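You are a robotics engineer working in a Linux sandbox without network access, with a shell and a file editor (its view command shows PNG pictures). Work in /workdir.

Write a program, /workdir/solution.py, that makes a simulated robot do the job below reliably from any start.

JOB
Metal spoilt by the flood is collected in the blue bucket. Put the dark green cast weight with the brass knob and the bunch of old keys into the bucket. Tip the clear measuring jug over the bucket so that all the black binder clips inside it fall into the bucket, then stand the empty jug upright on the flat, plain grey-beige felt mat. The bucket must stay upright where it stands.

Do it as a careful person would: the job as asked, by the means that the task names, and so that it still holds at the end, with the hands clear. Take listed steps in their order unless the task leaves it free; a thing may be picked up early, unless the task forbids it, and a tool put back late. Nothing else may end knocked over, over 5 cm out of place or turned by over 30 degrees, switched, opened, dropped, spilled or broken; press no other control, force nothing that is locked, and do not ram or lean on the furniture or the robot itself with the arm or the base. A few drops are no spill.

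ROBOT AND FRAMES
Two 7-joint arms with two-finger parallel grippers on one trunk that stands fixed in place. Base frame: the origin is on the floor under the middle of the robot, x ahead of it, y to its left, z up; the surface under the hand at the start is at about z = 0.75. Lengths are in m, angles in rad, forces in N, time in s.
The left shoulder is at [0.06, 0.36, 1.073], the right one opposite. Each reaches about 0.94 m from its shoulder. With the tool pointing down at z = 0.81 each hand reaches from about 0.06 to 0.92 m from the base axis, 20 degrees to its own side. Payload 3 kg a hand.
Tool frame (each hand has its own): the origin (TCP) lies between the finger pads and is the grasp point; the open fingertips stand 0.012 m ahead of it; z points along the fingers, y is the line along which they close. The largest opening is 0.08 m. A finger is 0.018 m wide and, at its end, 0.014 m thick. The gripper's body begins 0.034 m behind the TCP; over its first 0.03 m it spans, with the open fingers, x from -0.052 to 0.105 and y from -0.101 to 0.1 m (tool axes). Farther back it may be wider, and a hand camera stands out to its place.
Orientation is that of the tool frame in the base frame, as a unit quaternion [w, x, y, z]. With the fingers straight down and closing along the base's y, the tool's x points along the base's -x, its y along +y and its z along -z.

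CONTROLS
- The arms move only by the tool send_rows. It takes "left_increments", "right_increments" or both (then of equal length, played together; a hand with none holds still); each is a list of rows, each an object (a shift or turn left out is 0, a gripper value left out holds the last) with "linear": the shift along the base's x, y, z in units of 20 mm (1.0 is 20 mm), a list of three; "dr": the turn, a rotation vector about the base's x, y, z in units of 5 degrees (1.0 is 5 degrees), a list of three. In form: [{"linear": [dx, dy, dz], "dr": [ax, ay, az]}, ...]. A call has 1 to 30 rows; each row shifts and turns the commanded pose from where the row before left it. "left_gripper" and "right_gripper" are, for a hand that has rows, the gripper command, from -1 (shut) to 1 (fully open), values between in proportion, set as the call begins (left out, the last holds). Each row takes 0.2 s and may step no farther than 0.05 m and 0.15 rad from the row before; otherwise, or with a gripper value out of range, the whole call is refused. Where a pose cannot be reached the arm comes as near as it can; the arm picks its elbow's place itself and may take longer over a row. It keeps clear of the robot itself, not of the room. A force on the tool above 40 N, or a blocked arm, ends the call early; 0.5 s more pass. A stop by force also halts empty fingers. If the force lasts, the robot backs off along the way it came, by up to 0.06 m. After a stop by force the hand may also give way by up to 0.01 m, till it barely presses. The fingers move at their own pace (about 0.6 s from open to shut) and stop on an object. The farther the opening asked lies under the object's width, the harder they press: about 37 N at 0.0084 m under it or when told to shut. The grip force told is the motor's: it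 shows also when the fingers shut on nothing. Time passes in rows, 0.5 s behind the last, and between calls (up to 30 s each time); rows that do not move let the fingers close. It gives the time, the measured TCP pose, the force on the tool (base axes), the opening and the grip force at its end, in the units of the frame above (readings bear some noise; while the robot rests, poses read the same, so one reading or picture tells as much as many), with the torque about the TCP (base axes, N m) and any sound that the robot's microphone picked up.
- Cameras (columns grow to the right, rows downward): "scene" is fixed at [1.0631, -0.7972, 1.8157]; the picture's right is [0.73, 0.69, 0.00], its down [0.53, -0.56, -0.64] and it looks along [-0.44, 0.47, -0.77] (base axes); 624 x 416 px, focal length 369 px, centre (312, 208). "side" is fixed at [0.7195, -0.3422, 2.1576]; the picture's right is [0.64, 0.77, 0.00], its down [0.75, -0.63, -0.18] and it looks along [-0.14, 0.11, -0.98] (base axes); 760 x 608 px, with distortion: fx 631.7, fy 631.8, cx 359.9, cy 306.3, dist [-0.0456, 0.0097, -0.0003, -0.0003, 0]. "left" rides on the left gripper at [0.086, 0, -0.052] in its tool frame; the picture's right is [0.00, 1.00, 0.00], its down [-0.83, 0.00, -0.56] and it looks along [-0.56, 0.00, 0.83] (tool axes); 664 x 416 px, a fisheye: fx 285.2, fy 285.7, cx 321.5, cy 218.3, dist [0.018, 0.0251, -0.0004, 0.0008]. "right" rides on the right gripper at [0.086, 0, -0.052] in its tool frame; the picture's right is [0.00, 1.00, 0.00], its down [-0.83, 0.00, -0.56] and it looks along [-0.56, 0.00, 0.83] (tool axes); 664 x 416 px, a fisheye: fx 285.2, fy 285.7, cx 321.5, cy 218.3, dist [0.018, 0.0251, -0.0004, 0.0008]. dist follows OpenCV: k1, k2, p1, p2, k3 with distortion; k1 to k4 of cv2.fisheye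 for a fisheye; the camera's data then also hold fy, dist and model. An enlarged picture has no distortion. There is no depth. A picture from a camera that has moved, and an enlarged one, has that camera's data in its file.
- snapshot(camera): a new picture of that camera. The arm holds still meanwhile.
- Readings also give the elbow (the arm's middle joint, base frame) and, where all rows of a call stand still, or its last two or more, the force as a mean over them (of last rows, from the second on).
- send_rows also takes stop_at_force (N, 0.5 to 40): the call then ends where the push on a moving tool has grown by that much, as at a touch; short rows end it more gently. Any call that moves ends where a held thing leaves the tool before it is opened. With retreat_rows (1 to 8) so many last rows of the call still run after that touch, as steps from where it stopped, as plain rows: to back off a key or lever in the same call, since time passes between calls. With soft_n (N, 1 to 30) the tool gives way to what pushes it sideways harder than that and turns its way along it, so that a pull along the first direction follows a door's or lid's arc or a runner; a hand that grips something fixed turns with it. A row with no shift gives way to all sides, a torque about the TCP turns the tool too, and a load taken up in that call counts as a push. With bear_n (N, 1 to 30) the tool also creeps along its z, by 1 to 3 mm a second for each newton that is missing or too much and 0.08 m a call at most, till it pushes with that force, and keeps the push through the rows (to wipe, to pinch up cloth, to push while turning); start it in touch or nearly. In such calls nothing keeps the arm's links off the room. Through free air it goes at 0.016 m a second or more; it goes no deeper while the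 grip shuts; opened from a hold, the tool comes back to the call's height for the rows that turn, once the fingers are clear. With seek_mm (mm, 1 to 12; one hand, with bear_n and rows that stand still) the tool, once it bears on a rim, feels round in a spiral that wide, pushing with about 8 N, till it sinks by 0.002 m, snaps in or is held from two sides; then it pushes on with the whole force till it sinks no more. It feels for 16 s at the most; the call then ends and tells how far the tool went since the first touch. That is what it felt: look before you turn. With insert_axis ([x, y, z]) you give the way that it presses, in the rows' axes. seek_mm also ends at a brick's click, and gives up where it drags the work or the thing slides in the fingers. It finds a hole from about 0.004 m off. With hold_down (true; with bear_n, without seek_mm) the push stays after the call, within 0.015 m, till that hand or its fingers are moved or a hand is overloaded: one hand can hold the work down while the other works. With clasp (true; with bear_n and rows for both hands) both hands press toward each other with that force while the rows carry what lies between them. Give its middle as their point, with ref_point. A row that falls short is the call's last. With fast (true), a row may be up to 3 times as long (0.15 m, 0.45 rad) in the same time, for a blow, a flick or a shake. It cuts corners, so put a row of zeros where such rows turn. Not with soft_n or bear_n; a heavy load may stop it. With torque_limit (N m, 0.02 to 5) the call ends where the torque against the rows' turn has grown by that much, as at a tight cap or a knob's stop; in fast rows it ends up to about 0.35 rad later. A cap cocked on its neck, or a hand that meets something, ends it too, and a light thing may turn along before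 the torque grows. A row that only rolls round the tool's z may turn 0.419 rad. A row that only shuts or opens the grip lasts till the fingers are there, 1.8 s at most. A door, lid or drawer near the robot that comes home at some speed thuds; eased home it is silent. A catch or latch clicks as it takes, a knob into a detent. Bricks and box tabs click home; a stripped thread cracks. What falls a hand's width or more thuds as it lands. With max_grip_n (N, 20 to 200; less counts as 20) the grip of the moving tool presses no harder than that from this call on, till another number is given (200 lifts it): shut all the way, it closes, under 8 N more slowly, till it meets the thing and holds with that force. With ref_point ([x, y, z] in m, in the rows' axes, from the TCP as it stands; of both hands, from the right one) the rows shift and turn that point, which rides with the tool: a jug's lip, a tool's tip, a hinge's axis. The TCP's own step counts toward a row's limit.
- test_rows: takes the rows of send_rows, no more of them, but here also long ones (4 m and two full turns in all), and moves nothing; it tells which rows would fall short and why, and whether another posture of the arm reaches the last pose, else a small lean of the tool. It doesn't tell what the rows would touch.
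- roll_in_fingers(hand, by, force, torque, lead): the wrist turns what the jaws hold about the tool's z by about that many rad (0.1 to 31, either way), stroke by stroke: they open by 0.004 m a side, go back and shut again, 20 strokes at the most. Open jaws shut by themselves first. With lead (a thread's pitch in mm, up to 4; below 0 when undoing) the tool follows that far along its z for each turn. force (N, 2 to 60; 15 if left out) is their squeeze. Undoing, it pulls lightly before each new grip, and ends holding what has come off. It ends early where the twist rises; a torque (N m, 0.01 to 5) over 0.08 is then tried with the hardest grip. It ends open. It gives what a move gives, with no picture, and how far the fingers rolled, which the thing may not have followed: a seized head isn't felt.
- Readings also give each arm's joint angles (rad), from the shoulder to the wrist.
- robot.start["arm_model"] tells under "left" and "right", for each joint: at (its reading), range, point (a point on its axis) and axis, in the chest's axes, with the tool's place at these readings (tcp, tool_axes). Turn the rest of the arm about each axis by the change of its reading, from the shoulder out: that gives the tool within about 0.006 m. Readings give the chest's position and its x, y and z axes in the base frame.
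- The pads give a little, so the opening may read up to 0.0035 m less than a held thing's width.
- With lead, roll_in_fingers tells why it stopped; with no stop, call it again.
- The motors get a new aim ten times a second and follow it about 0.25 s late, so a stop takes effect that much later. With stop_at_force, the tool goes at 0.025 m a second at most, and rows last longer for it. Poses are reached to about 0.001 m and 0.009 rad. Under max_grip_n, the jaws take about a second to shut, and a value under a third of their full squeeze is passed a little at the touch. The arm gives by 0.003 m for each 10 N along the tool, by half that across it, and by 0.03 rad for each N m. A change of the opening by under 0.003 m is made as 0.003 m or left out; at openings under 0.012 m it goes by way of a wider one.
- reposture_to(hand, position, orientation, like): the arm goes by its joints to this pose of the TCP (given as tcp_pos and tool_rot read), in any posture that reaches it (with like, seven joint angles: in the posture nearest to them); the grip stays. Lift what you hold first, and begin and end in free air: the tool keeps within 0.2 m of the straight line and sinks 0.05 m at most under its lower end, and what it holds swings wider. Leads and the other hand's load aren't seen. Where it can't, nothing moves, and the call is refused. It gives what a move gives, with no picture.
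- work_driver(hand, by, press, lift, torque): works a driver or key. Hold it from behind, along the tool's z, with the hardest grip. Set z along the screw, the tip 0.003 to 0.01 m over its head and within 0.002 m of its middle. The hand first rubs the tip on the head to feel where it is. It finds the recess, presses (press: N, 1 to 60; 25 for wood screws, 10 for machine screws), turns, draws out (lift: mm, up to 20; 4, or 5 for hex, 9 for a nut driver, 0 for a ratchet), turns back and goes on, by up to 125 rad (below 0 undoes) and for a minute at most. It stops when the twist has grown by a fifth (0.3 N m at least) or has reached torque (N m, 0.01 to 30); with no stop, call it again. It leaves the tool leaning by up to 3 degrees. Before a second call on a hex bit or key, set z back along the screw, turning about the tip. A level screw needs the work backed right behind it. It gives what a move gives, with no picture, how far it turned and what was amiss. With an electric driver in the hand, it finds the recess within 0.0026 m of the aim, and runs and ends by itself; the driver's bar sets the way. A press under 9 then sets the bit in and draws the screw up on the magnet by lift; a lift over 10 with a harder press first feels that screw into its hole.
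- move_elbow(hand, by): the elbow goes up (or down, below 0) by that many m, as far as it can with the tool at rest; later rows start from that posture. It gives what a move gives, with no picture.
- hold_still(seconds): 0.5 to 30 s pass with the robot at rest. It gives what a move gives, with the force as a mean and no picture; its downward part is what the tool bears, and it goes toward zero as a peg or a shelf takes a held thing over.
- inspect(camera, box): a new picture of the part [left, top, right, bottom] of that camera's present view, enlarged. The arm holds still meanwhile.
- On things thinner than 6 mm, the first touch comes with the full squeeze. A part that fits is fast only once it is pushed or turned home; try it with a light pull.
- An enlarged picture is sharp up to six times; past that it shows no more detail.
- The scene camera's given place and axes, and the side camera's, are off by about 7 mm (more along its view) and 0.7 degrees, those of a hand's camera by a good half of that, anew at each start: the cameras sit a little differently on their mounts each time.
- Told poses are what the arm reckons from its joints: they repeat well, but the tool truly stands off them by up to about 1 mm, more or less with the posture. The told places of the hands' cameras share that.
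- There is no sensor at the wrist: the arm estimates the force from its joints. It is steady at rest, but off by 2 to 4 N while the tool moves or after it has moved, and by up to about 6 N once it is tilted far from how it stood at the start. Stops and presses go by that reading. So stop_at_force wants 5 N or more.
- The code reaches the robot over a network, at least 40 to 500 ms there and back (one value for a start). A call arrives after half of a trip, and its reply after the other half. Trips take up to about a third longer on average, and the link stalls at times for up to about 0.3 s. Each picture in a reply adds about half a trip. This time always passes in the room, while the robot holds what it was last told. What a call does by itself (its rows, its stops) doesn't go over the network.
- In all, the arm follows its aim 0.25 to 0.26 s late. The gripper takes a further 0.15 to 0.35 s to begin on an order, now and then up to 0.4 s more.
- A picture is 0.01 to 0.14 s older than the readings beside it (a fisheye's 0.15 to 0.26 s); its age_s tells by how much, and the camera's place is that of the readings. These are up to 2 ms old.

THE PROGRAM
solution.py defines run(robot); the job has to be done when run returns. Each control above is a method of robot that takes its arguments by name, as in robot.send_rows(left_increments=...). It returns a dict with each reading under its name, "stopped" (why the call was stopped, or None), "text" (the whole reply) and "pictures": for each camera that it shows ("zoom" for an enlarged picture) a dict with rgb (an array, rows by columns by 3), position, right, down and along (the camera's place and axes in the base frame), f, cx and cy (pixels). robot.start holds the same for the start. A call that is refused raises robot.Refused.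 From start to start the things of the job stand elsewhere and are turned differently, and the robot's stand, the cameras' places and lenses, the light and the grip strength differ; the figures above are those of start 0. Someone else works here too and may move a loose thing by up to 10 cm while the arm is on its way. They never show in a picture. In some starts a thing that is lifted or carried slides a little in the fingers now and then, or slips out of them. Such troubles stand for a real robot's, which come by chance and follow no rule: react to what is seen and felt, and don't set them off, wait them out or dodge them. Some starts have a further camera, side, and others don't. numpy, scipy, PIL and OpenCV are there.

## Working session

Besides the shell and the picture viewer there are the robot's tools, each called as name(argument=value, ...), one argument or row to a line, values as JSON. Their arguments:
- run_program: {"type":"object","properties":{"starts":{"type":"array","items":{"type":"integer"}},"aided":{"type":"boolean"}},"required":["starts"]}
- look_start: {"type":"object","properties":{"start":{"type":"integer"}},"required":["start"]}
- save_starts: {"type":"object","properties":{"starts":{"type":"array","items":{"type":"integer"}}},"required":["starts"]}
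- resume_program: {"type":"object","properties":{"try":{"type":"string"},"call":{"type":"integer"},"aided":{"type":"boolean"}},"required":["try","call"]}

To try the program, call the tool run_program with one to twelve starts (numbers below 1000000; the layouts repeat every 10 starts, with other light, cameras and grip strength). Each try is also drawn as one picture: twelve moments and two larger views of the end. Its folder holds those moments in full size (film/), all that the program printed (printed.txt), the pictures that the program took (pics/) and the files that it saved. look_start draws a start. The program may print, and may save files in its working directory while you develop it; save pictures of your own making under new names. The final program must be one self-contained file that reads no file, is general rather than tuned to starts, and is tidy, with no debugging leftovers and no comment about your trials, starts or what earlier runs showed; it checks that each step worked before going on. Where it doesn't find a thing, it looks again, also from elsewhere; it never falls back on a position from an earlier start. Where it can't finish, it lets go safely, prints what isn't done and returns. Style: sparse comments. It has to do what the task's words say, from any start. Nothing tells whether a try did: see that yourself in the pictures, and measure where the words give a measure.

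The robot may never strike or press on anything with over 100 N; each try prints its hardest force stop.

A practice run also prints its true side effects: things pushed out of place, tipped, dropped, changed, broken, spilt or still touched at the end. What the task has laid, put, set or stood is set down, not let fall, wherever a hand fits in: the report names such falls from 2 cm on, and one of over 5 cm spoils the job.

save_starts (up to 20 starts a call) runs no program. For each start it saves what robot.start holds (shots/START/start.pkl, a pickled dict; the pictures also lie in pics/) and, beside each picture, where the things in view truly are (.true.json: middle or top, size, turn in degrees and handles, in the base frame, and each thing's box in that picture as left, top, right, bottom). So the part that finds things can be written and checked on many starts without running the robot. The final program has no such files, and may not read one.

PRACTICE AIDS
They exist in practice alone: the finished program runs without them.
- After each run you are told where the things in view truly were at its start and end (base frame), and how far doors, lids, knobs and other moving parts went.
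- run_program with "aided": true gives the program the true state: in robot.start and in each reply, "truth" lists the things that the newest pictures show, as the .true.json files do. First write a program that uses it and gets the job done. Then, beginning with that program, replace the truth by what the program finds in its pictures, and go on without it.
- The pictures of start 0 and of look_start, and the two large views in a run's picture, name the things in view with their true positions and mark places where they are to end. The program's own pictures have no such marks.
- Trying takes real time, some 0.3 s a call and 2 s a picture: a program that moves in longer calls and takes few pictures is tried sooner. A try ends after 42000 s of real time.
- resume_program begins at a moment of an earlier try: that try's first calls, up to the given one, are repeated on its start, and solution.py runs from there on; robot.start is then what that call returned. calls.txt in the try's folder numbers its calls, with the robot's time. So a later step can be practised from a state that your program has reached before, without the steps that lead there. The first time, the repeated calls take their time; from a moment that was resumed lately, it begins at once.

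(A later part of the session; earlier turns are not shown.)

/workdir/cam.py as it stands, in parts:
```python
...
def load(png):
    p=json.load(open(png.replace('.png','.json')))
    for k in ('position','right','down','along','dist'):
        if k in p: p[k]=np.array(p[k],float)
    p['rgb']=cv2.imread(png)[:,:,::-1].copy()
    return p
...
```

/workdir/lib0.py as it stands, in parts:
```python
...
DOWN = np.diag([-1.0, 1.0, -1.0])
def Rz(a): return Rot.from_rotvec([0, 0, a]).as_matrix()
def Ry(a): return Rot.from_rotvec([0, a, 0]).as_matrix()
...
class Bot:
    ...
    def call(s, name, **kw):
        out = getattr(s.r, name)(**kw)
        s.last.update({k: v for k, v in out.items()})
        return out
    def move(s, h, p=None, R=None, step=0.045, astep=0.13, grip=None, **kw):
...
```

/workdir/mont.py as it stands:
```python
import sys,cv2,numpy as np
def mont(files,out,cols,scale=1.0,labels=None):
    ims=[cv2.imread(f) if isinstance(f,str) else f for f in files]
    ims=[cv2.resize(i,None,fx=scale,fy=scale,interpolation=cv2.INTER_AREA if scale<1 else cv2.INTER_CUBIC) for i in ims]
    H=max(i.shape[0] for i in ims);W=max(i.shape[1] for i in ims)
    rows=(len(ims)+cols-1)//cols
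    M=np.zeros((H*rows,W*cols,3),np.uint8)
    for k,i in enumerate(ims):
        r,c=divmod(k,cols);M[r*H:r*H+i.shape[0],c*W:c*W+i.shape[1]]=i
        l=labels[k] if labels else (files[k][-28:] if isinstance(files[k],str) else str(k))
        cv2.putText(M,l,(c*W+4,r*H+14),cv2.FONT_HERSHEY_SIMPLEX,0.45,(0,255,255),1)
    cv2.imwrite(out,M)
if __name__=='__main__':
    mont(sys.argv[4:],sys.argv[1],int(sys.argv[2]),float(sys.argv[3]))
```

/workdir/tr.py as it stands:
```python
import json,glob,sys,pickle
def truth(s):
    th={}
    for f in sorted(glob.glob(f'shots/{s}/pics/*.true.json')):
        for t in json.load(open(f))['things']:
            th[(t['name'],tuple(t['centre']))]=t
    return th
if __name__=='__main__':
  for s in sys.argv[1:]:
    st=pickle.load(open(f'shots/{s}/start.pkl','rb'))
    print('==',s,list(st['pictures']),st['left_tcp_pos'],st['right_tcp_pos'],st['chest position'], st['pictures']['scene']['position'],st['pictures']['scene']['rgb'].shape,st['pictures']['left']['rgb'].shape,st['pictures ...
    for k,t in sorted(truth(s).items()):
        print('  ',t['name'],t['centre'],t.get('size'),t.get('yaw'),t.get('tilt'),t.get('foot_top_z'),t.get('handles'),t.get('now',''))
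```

View /workdir/v/a.png

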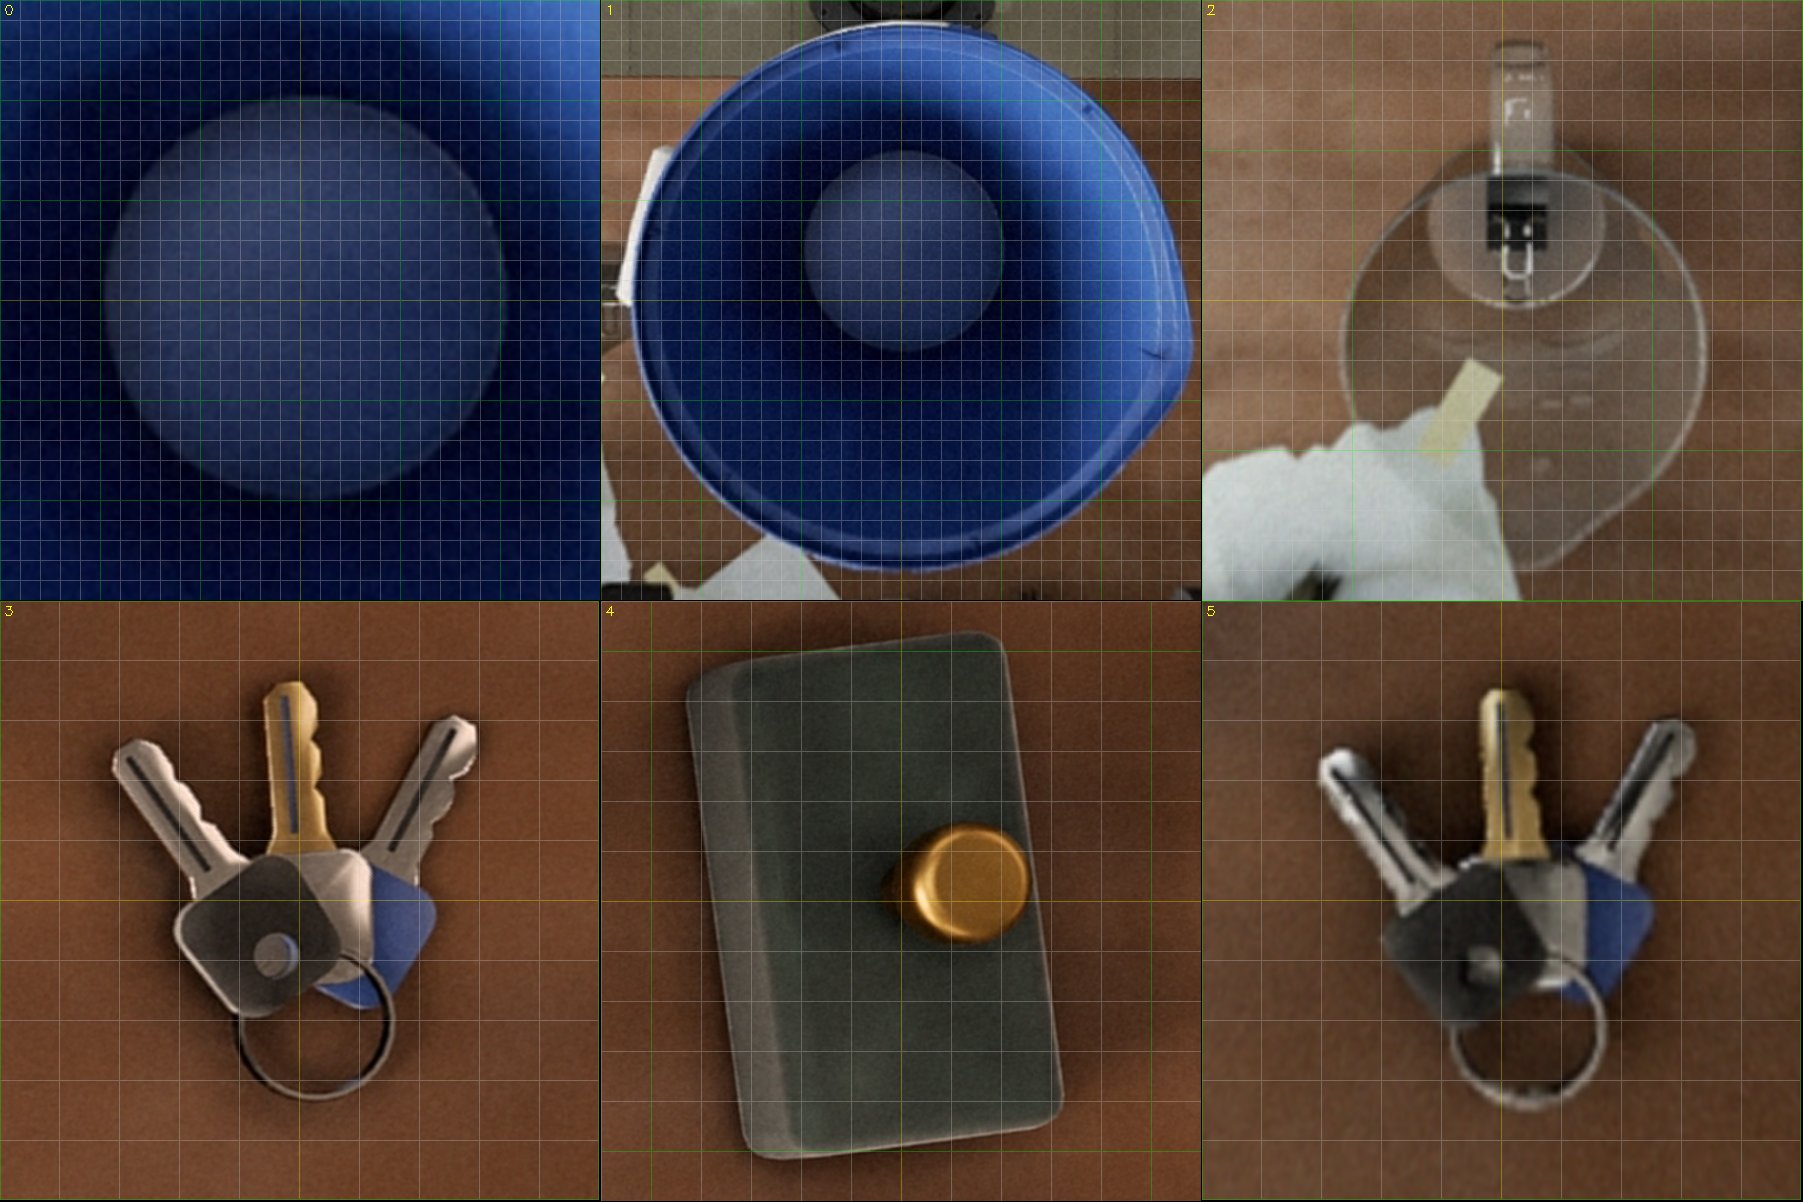

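```bash
cd /workdir; cat lib0.py > solution.py; cat >> solution.py <<'E'
def zoom(b, cam, P, half):
    pic = b.r.start['pictures'][cam]
    c = (np.array(P) - pic['position']) @ np.array([pic['right'], pic['down'], pic['along']]).T
    u, v = pic['f'] * c[:2] / c[2] + [pic['cx'], pic['cy']]; r = half * pic['f'] / c[2]
    H, W = pic['rgb'].shape[:2]
    return b.call('inspect', camera=cam, box=[int(max(0,u - 1.4*r)), int(max(0,v - r)), int(min(W,u + 1.4*r)), int(min(H,v + r))])
def st(b, h, tag):
    l = b.last
    print(tag, l['stopped'], l[h+'_tcp_pos'], 'F', l[h+'_force'], 'M', l[h+'_moment'], 'w', l[h+'_gripper_width'], l[h+'_finger_force'], l[h+'_joint angles'], [x for x in l['text'].split('\n') if 'sound' in x or 'heard' in x])
def run(robot):
    b = Bot(robot)
    T = {t['name']: t for t in robot.start['truth']}
    k = np.array(T['bunch of keys']['centre']); w = np.array(T['bench weight']['centre']); B = np.array(T['bucket']['centre'])
    R = Rz(np.radians(T['bench weight']['yaw'])) @ DOWN
    b.move('left', [w[0], w[1], 1.1], R)
    b.move('left', [w[0], w[1], 0.85], R); st(b,'left','above')
    b.move('left', [w[0], w[1], 0.797], R, stop_at_force=10); st(b,'left','at')
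    b.call('send_rows', left_increments=[{}], left_gripper=-1); st(b,'left','grip')
    b.call('snapshot', camera='left')
    b.move('left', [w[0], w[1], 0.85], R, step=0.015); st(b,'left','lift')
    b.move('left', [w[0], w[1], 1.12], R); st(b,'left','lift')
    b.call('hold_still', seconds=1); st(b,'left','still')
    b.move('left', [B[0], B[1], 1.12], DOWN); st(b,'left','over')
    b.call('snapshot', camera='left')
    b.move('left', [B[0], B[1], 0.92], DOWN); st(b,'left','in')
    b.move('left', [B[0], B[1], 0.88], DOWN, stop_at_force=6); st(b,'left','in')
    zoom(b,'scene',[B[0],B[1],1.02],0.22); zoom(b,'side',[B[0],B[1],1.02],0.22)
    o=b.move('left', [B[0], B[1], 0.80], DOWN, stop_at_force=6); st(b,'left','in'); print(o['text'])
    zoom(b,'scene',[B[0],B[1],1.02],0.22); zoom(b,'side',[B[0],B[1],1.02],0.22)
    print([t for t in b.last['truth'] if t['name']=='bucket'])
    b.call('snapshot', camera='left')
    o=b.call('send_rows', left_increments=[{}], left_gripper=1); st(b,'left','open'); print(o['text'])
    b.move('left', [B[0], B[1], 1.12], DOWN); st(b,'left','over')
    R = Rz(np.radians(T['bunch of keys']['yaw']+180)) @ DOWN
    b.move('left', [k[0], k[1], 1.12], R)
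    b.move('left', [k[0]+0.004, k[1], 0.79], R, grip=0.6)
    b.move('left', [k[0]+0.004, k[1], 0.755], R, stop_at_force=6); st(b,'left','table')
    b.move('left', [k[0]+0.004, k[1], 0.7635], R); st(b,'left','up')
    b.call('send_rows', left_increments=[{}], left_gripper=-1); st(b,'left','grip')
    b.call('snapshot', camera='left')
    b.move('left', [k[0], k[1], 1.12], R); st(b,'left','lift')
    b.call('snapshot', camera='left')
    b.move('left', [B[0], B[1], 1.12], DOWN); st(b,'left','over')
    b.move('left', [B[0], B[1], 0.9], DOWN); st(b,'left','in')
    o=b.call('send_rows', left_increments=[{}], left_gripper=1); st(b,'left','open'); print(o['text'])
    b.move('left', [B[0], B[1], 1.12], DOWN); st(b,'left','over')
    b.call('snapshot', camera='left')
E
```

```text
(no output)
```

run_program(
  starts=[0],
  aided=true,
)

```text
start 0: the program ran to its end; ended at 51 s after 33 calls; force stops 0; side effects: none; picture: runs/003_start0/film.png
truly, at the start (base frame, m): bench weight middle [0.62, 0.373, 0.777], turned 7.0 degrees; bucket middle [0.608, 0.004, 0.882], turned -14.0 degrees; bunch of keys middle [0.722, 0.453, 0.753], turned -178.0 degrees; measuring jug middle [0.635, -0.292, 0.822], turned 180.0 degrees; binder clip middle [0.667, -0.292, 0.762], turned -90.0 degrees; binder clip middle [0.643, -0.292, 0.778], turned -90.0 degrees; pressing felt middle [0.544, -0.621, 0.752], turned 52.0 degrees; bucket handle middle [0.576, -0.125, 0.988], turned to 93.0 degrees (shut 93.0, open -93.0)
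truly, at the end (base frame, m): bench weight middle [0.612, 0.001, 0.781], turned 1.0 degrees; bucket middle [0.617, 0.003, 0.882], turned -12.0 degrees; bunch of keys middle [0.622, 0.059, 0.767], turned -141.0 degrees; measuring jug middle [0.635, -0.292, 0.822], turned 180.0 degrees; binder clip middle [0.667, -0.292, 0.762], turned -90.0 degrees; binder clip middle [0.643, -0.292, 0.778], turned -90.0 degrees; pressing felt middle [0.544, -0.621, 0.752], turned 52.0 degrees; bucket handle middle [0.591, -0.127, 0.988], turned to 93.0 degrees (shut 93.0, open -93.0)
truly, parts that move: bucket handle turns from 93 (shut) to -93 (open) degrees: 93 at the start, 93 to 93 on the way, 93 at the end
 0.0002], [0.0, 1.0, 0.0], [-0.0002, 0.0, 1.0]]
stops so far: 2
stopped in row 1 (left hand): the arm was blocked (forearm on something outside); the commanded pose is now the measured one
over None [0.6074, 0.0049, 1.1187] F [1.4, -1.2, 0.5] M [0.23, 0.28, 0.1] w 0.0799 0.0 [0.417, 0.304, 0.187, 1.546, -0.059, 1.295, 0.609] []
table stopped in row 1 (left hand): the force on the tool changed by as much as was asked; the commanded pose now lies on the row's line, as far along as the tool got [0.7258, 0.4533, 0.7621] F [0.3, -0.9, 1.2] M [0.15, 0.1, 0.06] w 0.0641 0.1 [-0.089, 0.824, -0.054, 1.681, 0.068, 0.634, -0.147] []
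up None [0.7263, 0.4532, 0.7634] F [0.4, 0.6, 0.2] M [-0.06, 0.11, 0.05] w 0.0641 0.0 [-0.087, 0.826, -0.056, 1.669, 0.065, 0.656, -0.145] []
grip None [0.7269, 0.4528, 0.7649] F [-0.9, 0.3, 4.3] M [0.09, 0.03, -0.01] w 0.0353 37.3 [-0.084, 0.826, -0.059, 1.663, 0.065, 0.663, -0.136] []
lift None [0.7214, 0.4533, 1.1184] F [0.2, -0.5, -0.1] M [0.13, 0.05, 0.06] w 0.0353 37.3 [-0.077, 0.358, -0.077, 1.461, 0.03, 1.328, -0.119] []
over None [0.608, 0.0056, 1.1199] F [-0.7, -1.4, 1.3] M [0.24, -0.04, 0.19] w 0.0353 36.9 [0.396, 0.3, 0.208, 1.552, -0.061, 1.286, 0.607] []
in None [0.6082, 0.0032, 0.8996] F [0.0, 0.5, 0.8] M [0.02, 0.08, 0.18] w 0.0353 37.7 [0.419, 0.525, 0.176, 1.798, -0.124, 0.831, 0.658] []
open None [0.6085, 0.0028, 0.8992] F [-0.6, 1.3, 1.3] M [-0.06, 0.05, 0.18] w 0.0799 0.1 [0.419, 0.527, 0.176, 1.794, -0.124, 0.833, 0.658] []
time_s: 48.3
left_tcp_pos: [0.6085, 0.0028, 0.8992]
left_tool_rot: [0.0, -0.001, 1.0, 0.002]
left_force: [-0.6, 1.3, 1.3]
left_mean force: [-0.57, 1.2, 1.18]
left_moment: [-0.06, 0.05, 0.18]
left_gripper_width: 0.0799
left_finger_force: 0.1
left_joint angles: [0.419, 0.527, 0.176, 1.794, -0.124, 0.833, 0.658]
left_elbow: [0.2641, 0.2539, 1.305]
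right_tcp_pos: [0.5354, -0.3208, 1.3325]
right_tool_rot: [0.0, 0.0, 1.0, 0.0]
right_force: [1.4, 0.2, -1.0]
right_mean force: [1.23, 0.07, -1.07]
right_moment: [-0.12, 0.18, 0.13]
right_gripper_width: 0.0799
right_finger_force: 0.0
right_joint angles: [0.028, -0.187, 0.047, 1.602, 0.009, 1.724, 0.075]
right_elbow: [0.0821, -0.356, 1.3989]
left joints allow a turn about the tool's z of: [4.712, -1.92]
chest position: [-0.0, 0.0002, 1.073]
chest axes: [[1.0, 0.0, 0.0], [0.0, 1.0, 0.0], [0.0, 0.0, 1.0]]
stops so far: 2
over None [0.6079, 0.0036, 1.1196] F [-1.0, -0.5, 0.0] M [0.03, -0.12, 0.16] w 0.0799 0.1 [0.407, 0.312, 0.202, 1.532, -0.068, 1.306, 0.62] []
```

```bash
cd /workdir; R=runs/003_start0; grep -v '^\(left_\|right_\|chest\)' $R/printed.txt | cut -c1-330 | head -24; ls $R/pics/*.png; python3 mont.py v/a.png 3 0.9 $R/pics/*zoom.png $(ls $R/pics/0*left.png | tail -n +2)
```

```text
above None [0.6197, 0.3732, 0.8505] F [-0.2, 0.1, 1.4] M [0.12, 0.04, 0.23] w 0.0799 0.0 [0.068, 0.386, -0.089, 2.182, 0.061, 0.581, 0.063] []
at None [0.6202, 0.3724, 0.7965] F [-0.4, 1.0, 3.0] M [-0.03, -0.01, 0.23] w 0.0799 0.1 [0.054, 0.51, -0.07, 2.164, 0.082, 0.471, 0.042] []
grip None [0.6203, 0.3726, 0.7967] F [-0.5, 0.9, 3.0] M [0.25, -0.02, 0.22] w 0.0234 37.3 [0.054, 0.508, -0.07, 2.166, 0.082, 0.471, 0.042] []
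lift None [0.6201, 0.3745, 0.8497] F [-0.6, 1.3, -9.2] M [-0.06, 0.06, 0.01] w 0.0234 36.7 [0.066, 0.384, -0.089, 2.187, 0.056, 0.569, 0.059] []
lift None [0.6197, 0.372, 1.1197] F [1.1, 1.4, -9.9] M [-0.05, 0.17, 0.13] w 0.0234 37.3 [0.079, 0.003, -0.099, 1.936, -0.003, 1.201, 0.103] []
still None [0.6199, 0.3718, 1.1199] F [0.7, 1.7, -9.4] M [-0.09, 0.15, 0.13] w 0.0234 37.0 [0.079, 0.003, -0.099, 1.936, -0.002, 1.199, 0.103] []
over None [0.6084, 0.0041, 1.1196] F [-2.7, 0.5, -8.6] M [0.0, -0.3, 0.15] w 0.0234 37.3 [0.415, 0.307, 0.19, 1.539, -0.061, 1.295, 0.613] []
in None [0.608, 0.0043, 0.921] F [-2.3, 1.2, -9.0] M [0.0, -0.02, 0.09] w 0.0234 36.9 [0.422, 0.487, 0.169, 1.796, -0.103, 0.866, 0.639] []
in None [0.608, 0.0041, 0.879] F [-1.0, 1.4, -7.3] M [-0.18, -0.09, 0.06] w 0.0234 36.8 [0.429, 0.555, 0.161, 1.806, -0.117, 0.787, 0.648] []
in stopped in row 1 (left hand): the arm was blocked (forearm on something outside); the commanded pose is now the measured one [0.6081, 0.001, 0.8578] F [4.8, 3.8, -16.9] M [-0.18, 0.16, 0.01] w 0.0234 36.7 [0.44, 0.599, 0.154, 1.798, -0.126, 0.754, 0.656] []
time_s: 24.2
left joints allow a turn about the tool's z of: [4.712, -1.92]
the left forearm leant on something, up to 29 N
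stops so far: 1
stopped in row 1 (left hand): the arm was blocked (forearm on something outside); the commanded pose is now the measured one
[{'name': 'bucket', 'centre': [0.612, 0.003, 0.882], 'size': [0.28, 0.276, 0.265], 'yaw': -13.0, 'tilt': 0, 'foot_top_z': [0.749, 1.014]}]
open stopped in row 1 (left hand): the arm was blocked (forearm on something outside); the commanded pose is now the measured one [0.6093, 0.0005, 0.8576] F [-0.3, -0.5, 1.5] M [0.07, 0.05, 0.07] w 0.0508 2.4 [0.44, 0.6, 0.152, 1.796, -0.127, 0.747, 0.658] []
time_s: 26.2
left joints allow a turn about the tool's z of: [4.712, -1.92]
the left forearm leant on something, up to 38 N
stops so far: 2
stopped in row 1 (left hand): the arm was blocked (forearm on something outside); the commanded pose is now the measured one
over None [0.6074, 0.0049, 1.1187] F [1.4, -1.2, 0.5] M [0.23, 0.28, 0.1] w 0.0799 0.0 [0.417, 0.304, 0.187, 1.546, -0.059, 1.295, 0.609] []
table stopped in row 1 (left hand): the force on the tool changed by as much as was asked; the commanded pose now lies on the row's line, as far along as the tool got [0.7258, 0.4533, 0.7621] F [0.3, -0.9, 1.2] M [0.15, 0.1, 0.06] w 0.0641 0.1 [-0.089, 0.824, -0.054, 1.681, 0.068, 0.634, -0.147] []
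runs/003_start0/pics/000_left.png
runs/003_start0/pics/000_right.png
runs/003_start0/pics/000_scene.png
runs/003_start0/pics/000_side.png
runs/003_start0/pics/006_left.png
runs/003_start0/pics/012_left.png
runs/003_start0/pics/016_zoom.png
runs/003_start0/pics/017_zoom.png
runs/003_start0/pics/019_zoom.png
runs/003_start0/pics/020_zoom.png
runs/003_start0/pics/021_left.png
runs/003_start0/pics/032_left.png
runs/003_start0/pics/034_left.png
runs/003_start0/pics/041_left.png
```

View /workdir/v/a.png

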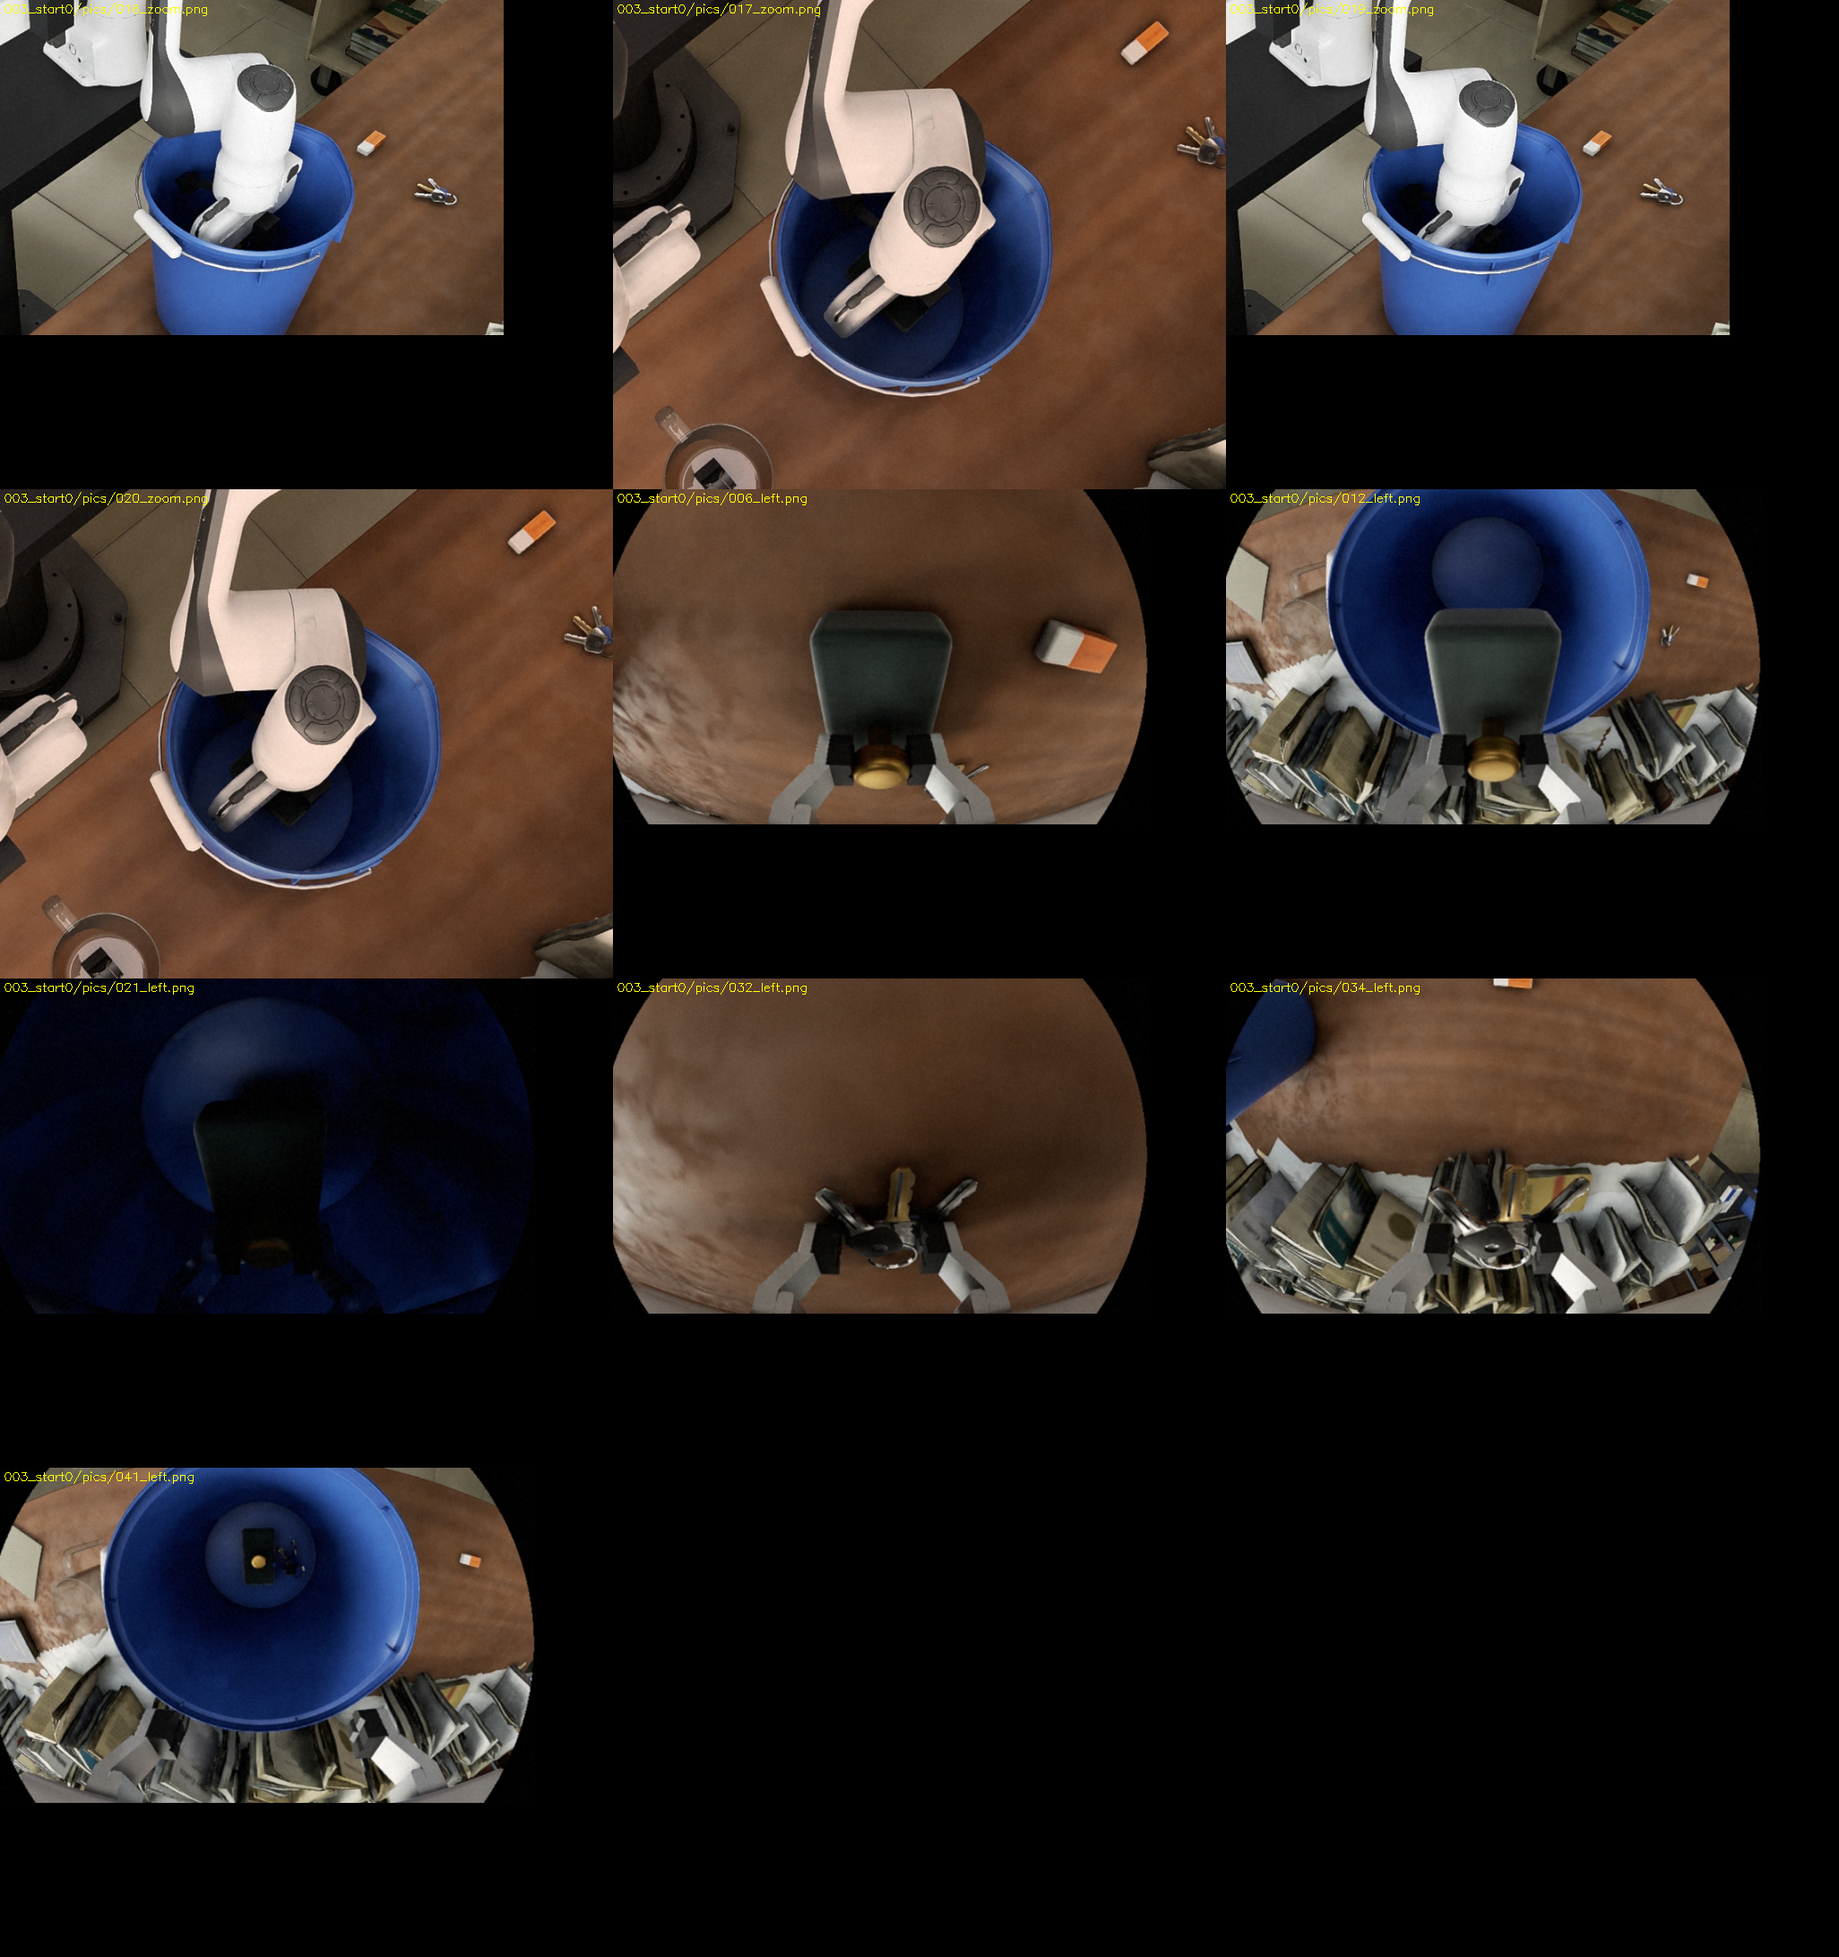

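```bash
cd /workdir
cat > kin.py <<'E'
import numpy as np, pickle
from scipy.spatial.transform import Rotation as Rot
from lib0 import DOWN,Rx,Ry,Rz
def rot(a,t):
    K=np.array([[0,-a[2],a[1]],[a[2],0,-a[0]],[-a[1],a[0],0]])
    return np.eye(3)+np.sin(t)*K+(1-np.cos(t))*K@K
def logR(R):
    v=np.array([R[2,1]-R[1,2],R[0,2]-R[2,0],R[1,0]-R[0,1]])/2; s=np.linalg.norm(v); c=(np.trace(R)-1)/2
    if s<1e-6: return v if c>0 else Rot.from_matrix(R).as_rotvec()
    return v/s*np.arctan2(s,c)
class Kin:
    def __init__(s,start,h):
        m=start['arm_model'][h]; c=np.array(start['chest position'])
        s.at=np.array(m['at']); s.rng=np.array(m['range']); s.pt=np.array(m['point'])+c
        s.ax=np.array(m['axis']); s.ax/=np.linalg.norm(s.ax,axis=1,keepdims=True)
        s.tcp=np.array(m['tcp'])+c; s.R=np.array(m['tool_axes']).T
    def fk(s,q):
        R=np.eye(3); t=np.zeros(3); P=[];A=[]
        for i in range(7):
            P.append(R@s.pt[i]+t); A.append(R@s.ax[i])
            r=rot(s.ax[i],q[i]-s.at[i]); t=t+R@(s.pt[i]-r@s.pt[i]); R=R@r
        return R@s.tcp+t,R@s.R,np.array(P),np.array(A)
    def margin(s,q): return np.minimum(q-s.rng[:,0],s.rng[:,1]-q)
    def ik(s,p,R,q,it=30,null=0.0,ref=None):
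        q=np.array(q,float)
        for k in range(it):
            x,Q,P,A=s.fk(q); e=np.r_[p-x,0.3*logR(R@Q.T)]
            J=np.r_[np.cross(A,x-P).T,0.3*A.T]
            Ji=J.T@np.linalg.inv(J@J.T+1e-5*np.eye(6)); dq=Ji@e
            if null and k<it-4:
                lo=np.maximum(0,0.6-(q-s.rng[:,0])); hi=np.maximum(0,0.6-(s.rng[:,1]-q))
                g=lo**2-hi**2
                if ref is not None: g=g+0.05*(ref-q)*[0,0,1,0,0,0,0]
                dq+=null*(np.eye(7)-Ji@J)@g
            elif np.linalg.norm(e)<1e-5: break
            m=np.abs(dq).max()
            q=np.clip(q+dq*min(1,0.3/max(m,1e-9)),s.rng[:,0],s.rng[:,1])
        x,Q,P,A=s.fk(q)
        return q,np.linalg.norm(np.r_[p-x,0.3*logR(R@Q.T)])
START=pickle.load(open('shots/0/start.pkl','rb'))
from tr import truth
def layout(s):
    return {t['name']:t for t in truth(s).values()}
E
cat > t.py <<'E'
from kin import *
np.set_printoptions(precision=2,suppress=True,linewidth=200)
K=Kin(START,'right')
print(K.fk([0.028,-0.187,0.047,1.602,0.009,1.724,0.075])[:2])
def tool(az,pitch,roll=0): return Rz(az)@Ry(-(np.pi/2-pitch))@DOWN@Rz(roll)
d=np.radians
for al in (35,45,55):
  print('alpha',al)
  for s in range(10):
    L=layout(s); J=np.array(L['measuring jug']['centre']); 
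    p=np.array([J[0]-0.08,J[1],0.865]); q=K.at
    for f in np.linspace(0,1,12):
        q,e=K.ik(K.tcp*(1-f)+p*f,tool(0,d(90*(1-f)+al*f)),q,it=15,null=1)
    x,Q,P,A=K.fk(q)
    print(s,q,'e %.4f m %.2f'%(e,K.margin(q).min()),P[3],P[4])
E
python3 t.py
```

```text
(array([ 0.54, -0.32,  1.33]), array([[-1., -0.,  0.],
       [-0.,  1.,  0.],
       [-0.,  0., -1.]]))
alpha 35
0 [-2.15 -0.66  2.36  2.77 -0.01 -0.58  0.55] e 0.1660 m 0.00 [ 0.24 -0.19  1.29] [ 0.32 -0.34  0.93]
1 [-1.03  1.28  1.31  2.42 -2.61  1.18  1.78] e 0.0000 m 0.25 [ 0.29 -0.58  1.14] [ 0.45 -0.25  1.  ]
2 [-1.29 -0.96  2.04  2.94  0.07 -0.58  1.15] e 0.0939 m 0.00 [ 0.05 -0.07  1.22] [ 0.26 -0.27  0.96]
3 [-0.88  1.3   1.32  2.36 -2.57  1.26  1.81] e 0.0000 m 0.27 [ 0.32 -0.55  1.14] [ 0.45 -0.2   1.  ]
4 [-1.56 -0.94  2.08  2.68  0.   -0.58  1.03] e 0.0696 m 0.00 [ 0.13 -0.08  1.23] [ 0.34 -0.26  0.95]
5 [-0.27  0.55  0.33  2.62  0.13 -0.58 -0.21] e 0.1516 m 0.00 [ 0.29 -0.4   1.3 ] [ 0.37 -0.33  0.92]
6 [ 0.04  0.48 -0.27  2.78 -0.25 -0.58  0.11] e 0.1929 m 0.00 [ 0.28 -0.37  1.32] [ 0.31 -0.43  0.93]
7 [-1.83 -0.82  2.2   2.68  0.01 -0.58  0.81] e 0.1101 m 0.00 [ 0.19 -0.12  1.25] [ 0.35 -0.3   0.94]
8 [-0.87  1.31  1.32  2.35 -2.57  1.27  1.81] e 0.0000 m 0.27 [ 0.32 -0.54  1.14] [ 0.45 -0.2   1.  ]
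9 [-1.33 -1.01  2.01  2.73 -0.   -0.58  1.2 ] e 0.0354 m 0.00 [ 0.06 -0.06  1.21] [ 0.32 -0.23  0.96]
alpha 45
0 [-2.23 -0.52  2.38  2.72 -0.13 -0.58  0.5 ] e 0.0629 m 0.00 [ 0.23 -0.23  1.32] [ 0.35 -0.33  0.96]
1 [-0.92  0.96  1.25  2.33 -2.27  0.91  1.84] e 0.0000 m 0.23 [ 0.29 -0.53  1.23] [ 0.48 -0.25  1.03]
2 [-1.37 -0.71  1.99  2.92 -0.07 -0.58  0.98] e 0.0340 m 0.00 [ 0.09 -0.12  1.29] [ 0.27 -0.27  0.98]
3 [-0.69  0.82  1.14  2.25 -2.17  0.86  1.96] e 0.0000 m 0.12 [ 0.3  -0.46  1.26] [ 0.48 -0.2   1.03]
4 [-1.14  1.22  1.38  2.57 -2.39  1.17  1.74] e 0.0000 m 0.34 [ 0.26 -0.6   1.17] [ 0.41 -0.27  1.02]
5 [ 0.07  0.45 -0.04  2.58  0.02 -0.58  0.02] e 0.0368 m 0.00 [ 0.27 -0.35  1.32] [ 0.4  -0.35  0.95]
6 [ 0.1   0.41 -0.32  2.72 -0.33 -0.58  0.19] e 0.0798 m 0.00 [ 0.26 -0.37  1.33] [ 0.34 -0.43  0.95]
7 [-1.24  1.13  1.35  2.53 -2.39  1.    1.71] e 0.0000 m 0.37 [ 0.23 -0.61  1.19] [ 0.43 -0.32  1.02]
8 [-0.67  0.81  1.13  2.25 -2.16  0.85  1.97] e 0.0000 m 0.11 [ 0.31 -0.46  1.27] [ 0.48 -0.19  1.04]
9 [-1.38 -0.83  1.93  2.71 -0.31 -0.54  1.24] e 0.0000 m 0.04 [ 0.09 -0.1   1.27] [ 0.34 -0.23  0.99]
alpha 55
0 [-1.11  0.51  1.1   2.45 -2.13  0.39  1.84] e 0.0000 m 0.24 [ 0.21 -0.5   1.33] [ 0.46 -0.38  1.05]
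1 [ 0.02  0.39  0.23  2.21 -1.81  0.21  1.96] e 0.0000 m 0.12 [ 0.25 -0.34  1.34] [ 0.51 -0.25  1.05]
2 [-1.37 -0.55  1.82  2.87 -0.42 -0.46  1.08] e 0.0000 m 0.12 [ 0.1  -0.16  1.33] [ 0.3  -0.27  1.01]
3 [ 0.24  0.41  0.11  2.16 -1.65  0.23  1.91] e 0.0000 m 0.17 [ 0.25 -0.3   1.33] [ 0.51 -0.2   1.05]
4 [-0.6   0.38  0.88  2.42 -1.97  0.4   2.02] e 0.0000 m 0.05 [ 0.23 -0.4   1.35] [ 0.45 -0.26  1.06]
5 [ 0.31  0.38 -0.36  2.55 -0.31 -0.39  0.34] e 0.0000 m 0.18 [ 0.25 -0.33  1.34] [ 0.42 -0.38  0.99]
6 [ 0.43  0.28 -0.42  2.36  2.38  0.12 -2.3 ] e 0.0000 m 0.48 [ 0.22 -0.32  1.36] [ 0.48 -0.35  1.07]
7 [-0.68  0.39  0.83  2.38 -2.04  0.33  1.98] e 0.0000 m 0.10 [ 0.23 -0.42  1.34] [ 0.47 -0.31  1.05]
8 [ 0.25  0.41  0.11  2.16 -1.64  0.23  1.9 ] e 0.0000 m 0.17 [ 0.25 -0.3   1.33] [ 0.51 -0.2   1.05]
9 [-0.79  0.48  1.18  2.5  -1.94  0.6   2.02] e 0.0000 m 0.06 [ 0.24 -0.43  1.34] [ 0.42 -0.22  1.06]
```

```bash
cd /workdir; cat > t.py <<'E'
from kin import *
import sys
np.set_printoptions(precision=2,suppress=True,linewidth=200)
K=Kin(START,'right')
d=np.radians
def evalp(B,al,az,sig,T=135,show=False):
    # az: azimuth in which the mouth tips; sig: lowest rim point relative to the spout
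    Rt=Ry(-d(90-al))@DOWN; pt=np.array([-0.092,0,0.13])
    lip=np.array([0.062*np.cos(d(sig)),0.062*np.sin(d(sig)),0.145])
    def pose(t,f=1):
        Rj=Rz(d(az-sig)*f+d(sig))@Ry(d(t))@Rz(-d(sig))
        z=1.19-0.12*min(1,t/100)
        p=np.array([B[0],B[1],z])+Rj@(pt-lip)
        return p,Rj@Rt
    q=K.at; p0,R0=pose(0,0); m=9; E=0
    for f in np.linspace(0,1,6):
        p,R=pose(0,f); q,e=K.ik(p,R,q,it=14,null=1)
    for t in np.linspace(0,T,14):
        p,R=pose(t); q,e=K.ik(p,R,q,it=10,null=1); m=min(m,K.margin(q).min()); E=max(E,e)
        if show: x,Q,P,A=K.fk(q); print(int(t),q,'%.3f'%e,p,P[3],P[4])
    return m if E<0.002 else -E
if __name__=='__main__':
  Bs=[(0.714,0.178),(0.537,0.092),(0.599,-0.026),(0.668,-0.078)]
  for al in (70,90):
    for sig in (-90,-45,0,45,90):
      for yaw in (-30,0,30,60,90,120):
        r=[evalp(B,al,yaw+sig,sig) for B in Bs]
        print(al,sig,yaw,np.array(r),'<<<' if min(r)>0 else '')
E
time python3 t.py | awk '{print}' | sort -k1,1n -k2,2n -k3,3n | head -70
```

```text
70 -90 -30 [-1.03 -0.85 -0.36 -0.24] 
70 -90 0 [-0.02  0.11  0.29  0.43] 
70 -90 30 [0.56 0.67 0.73 0.9 ] <<<
70 -90 60 [0.32 0.89 0.75 0.8 ] <<<
70 -90 90 [-0.18  0.7   0.51 -0.06] 
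70 -90 120 [-0.33 -0.1  -0.18 -0.3 ] 
70 -45 -30 [-0.1   0.33  0.5   0.65] 
70 -45 0 [0.31 0.89 0.95 0.94] <<<
70 -45 30 [-0.18  0.72  0.55 -0.06] 
70 -45 60 [-0.38 -0.11 -0.14 -0.28] 
70 -45 90 [-0.48 -0.25 -0.25 -0.27] 
70 -45 120 [-0.42 -0.29 -0.19 -0.22] 
70 0 -30 [-0.27  0.29 -0.03 -0.11] 
70 0 0 [-0.41 -0.15 -0.18 -0.23] 
70 0 30 [-0.48 -0.3  -0.28 -0.33] 
70 0 60 [-0.46 -0.32 -0.22 -0.21] 
70 0 90 [-0.38 -0.14 -0.05 -0.05] 
70 0 120 [-0.18  0.64  0.99  0.71] 
70 45 -30 [-0.48 -0.29 -0.31 -0.43] 
70 45 0 [-0.46 -0.3  -0.17 -0.19] 
70 45 30 [-0.31 -0.12 -0.   -0.01] 
70 45 60 [-0.11  0.65  0.73  0.9 ] 
70 45 90 [-1.33  0.91  0.78  0.78] 
70 45 120 [-0.13  0.59  0.41 -0.02] 
70 90 -30 [-0.32 -0.09  0.37  0.32] 
70 90 0 [-0.13  0.49  0.52  0.67] 
70 90 30 [0.75 0.65 0.63 0.58] <<<
70 90 60 [0.41 0.36 0.24 0.16] <<<
70 90 90 [-1.01 -0.03 -0.63 -0.39] 
70 90 120 [-0.15 -0.32 -0.27 -0.22] 
90 -90 -30 [-1.06 -0.21  0.18  0.35] 
90 -90 0 [-1.43  0.61  0.64  0.82] 
90 -90 30 [-1.29  0.93  0.83  0.87] 
90 -90 60 [-0.16  0.79  0.65  0.55] 
90 -90 90 [-0.27 -0.11 -0.05 -0.16] 
90 -90 120 [-0.46 -0.21 -0.26 -0.27] 
90 -45 -30 [-1.62  0.46  0.7   0.84] 
90 -45 0 [-0.05  0.95  0.78  0.71] 
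90 -45 30 [-0.22  0.48  0.29 -0.09] 
90 -45 60 [-0.44 -0.16 -0.2  -0.38] 
90 -45 90 [-0.45 -0.3  -0.18 -0.23] 
90 -45 120 [-0.35 -0.18 -0.11 -0.16] 
90 0 -30 [-0.22  0.46  0.29 -0.08] 
90 0 0 [-0.39 -0.18 -0.19 -0.29] 
90 0 30 [-0.48 -0.26 -0.39 -0.28] 
90 0 60 [-0.48 -0.29 -0.16 -0.15] 
90 0 90 [-0.32 -0.13 -0.01 -0.02] 
90 0 120 [-0.15  0.73  0.8   0.89] 
90 45 -30 [-0.47 -0.34 -0.41 -0.39] 
90 45 0 [-0.49 -0.37 -0.28 -0.21] 
90 45 30 [-0.35 -0.12 -0.03 -0.03] 
90 45 60 [-0.18  0.53  0.53  0.67] 
90 45 90 [-0.07  0.64  0.72  0.74] 
90 45 120 [-1.57  0.56  0.49  0.31] 
90 90 -30 [-0.36 -0.23 -0.07 -0.11] 
90 90 0 [-0.21  0.4   0.43  0.53] 
90 90 30 [-0.1   0.5   0.55  0.71] 
90 90 60 [-0.04  0.68  0.59  0.51] 
90 90 90 [-1.05  0.29  0.15  0.07] 
90 90 120 [-0.18 -0.07 -0.23 -0.97] 
real	0m10.054s
user	0m10.119s
sys	0m0.074s
```

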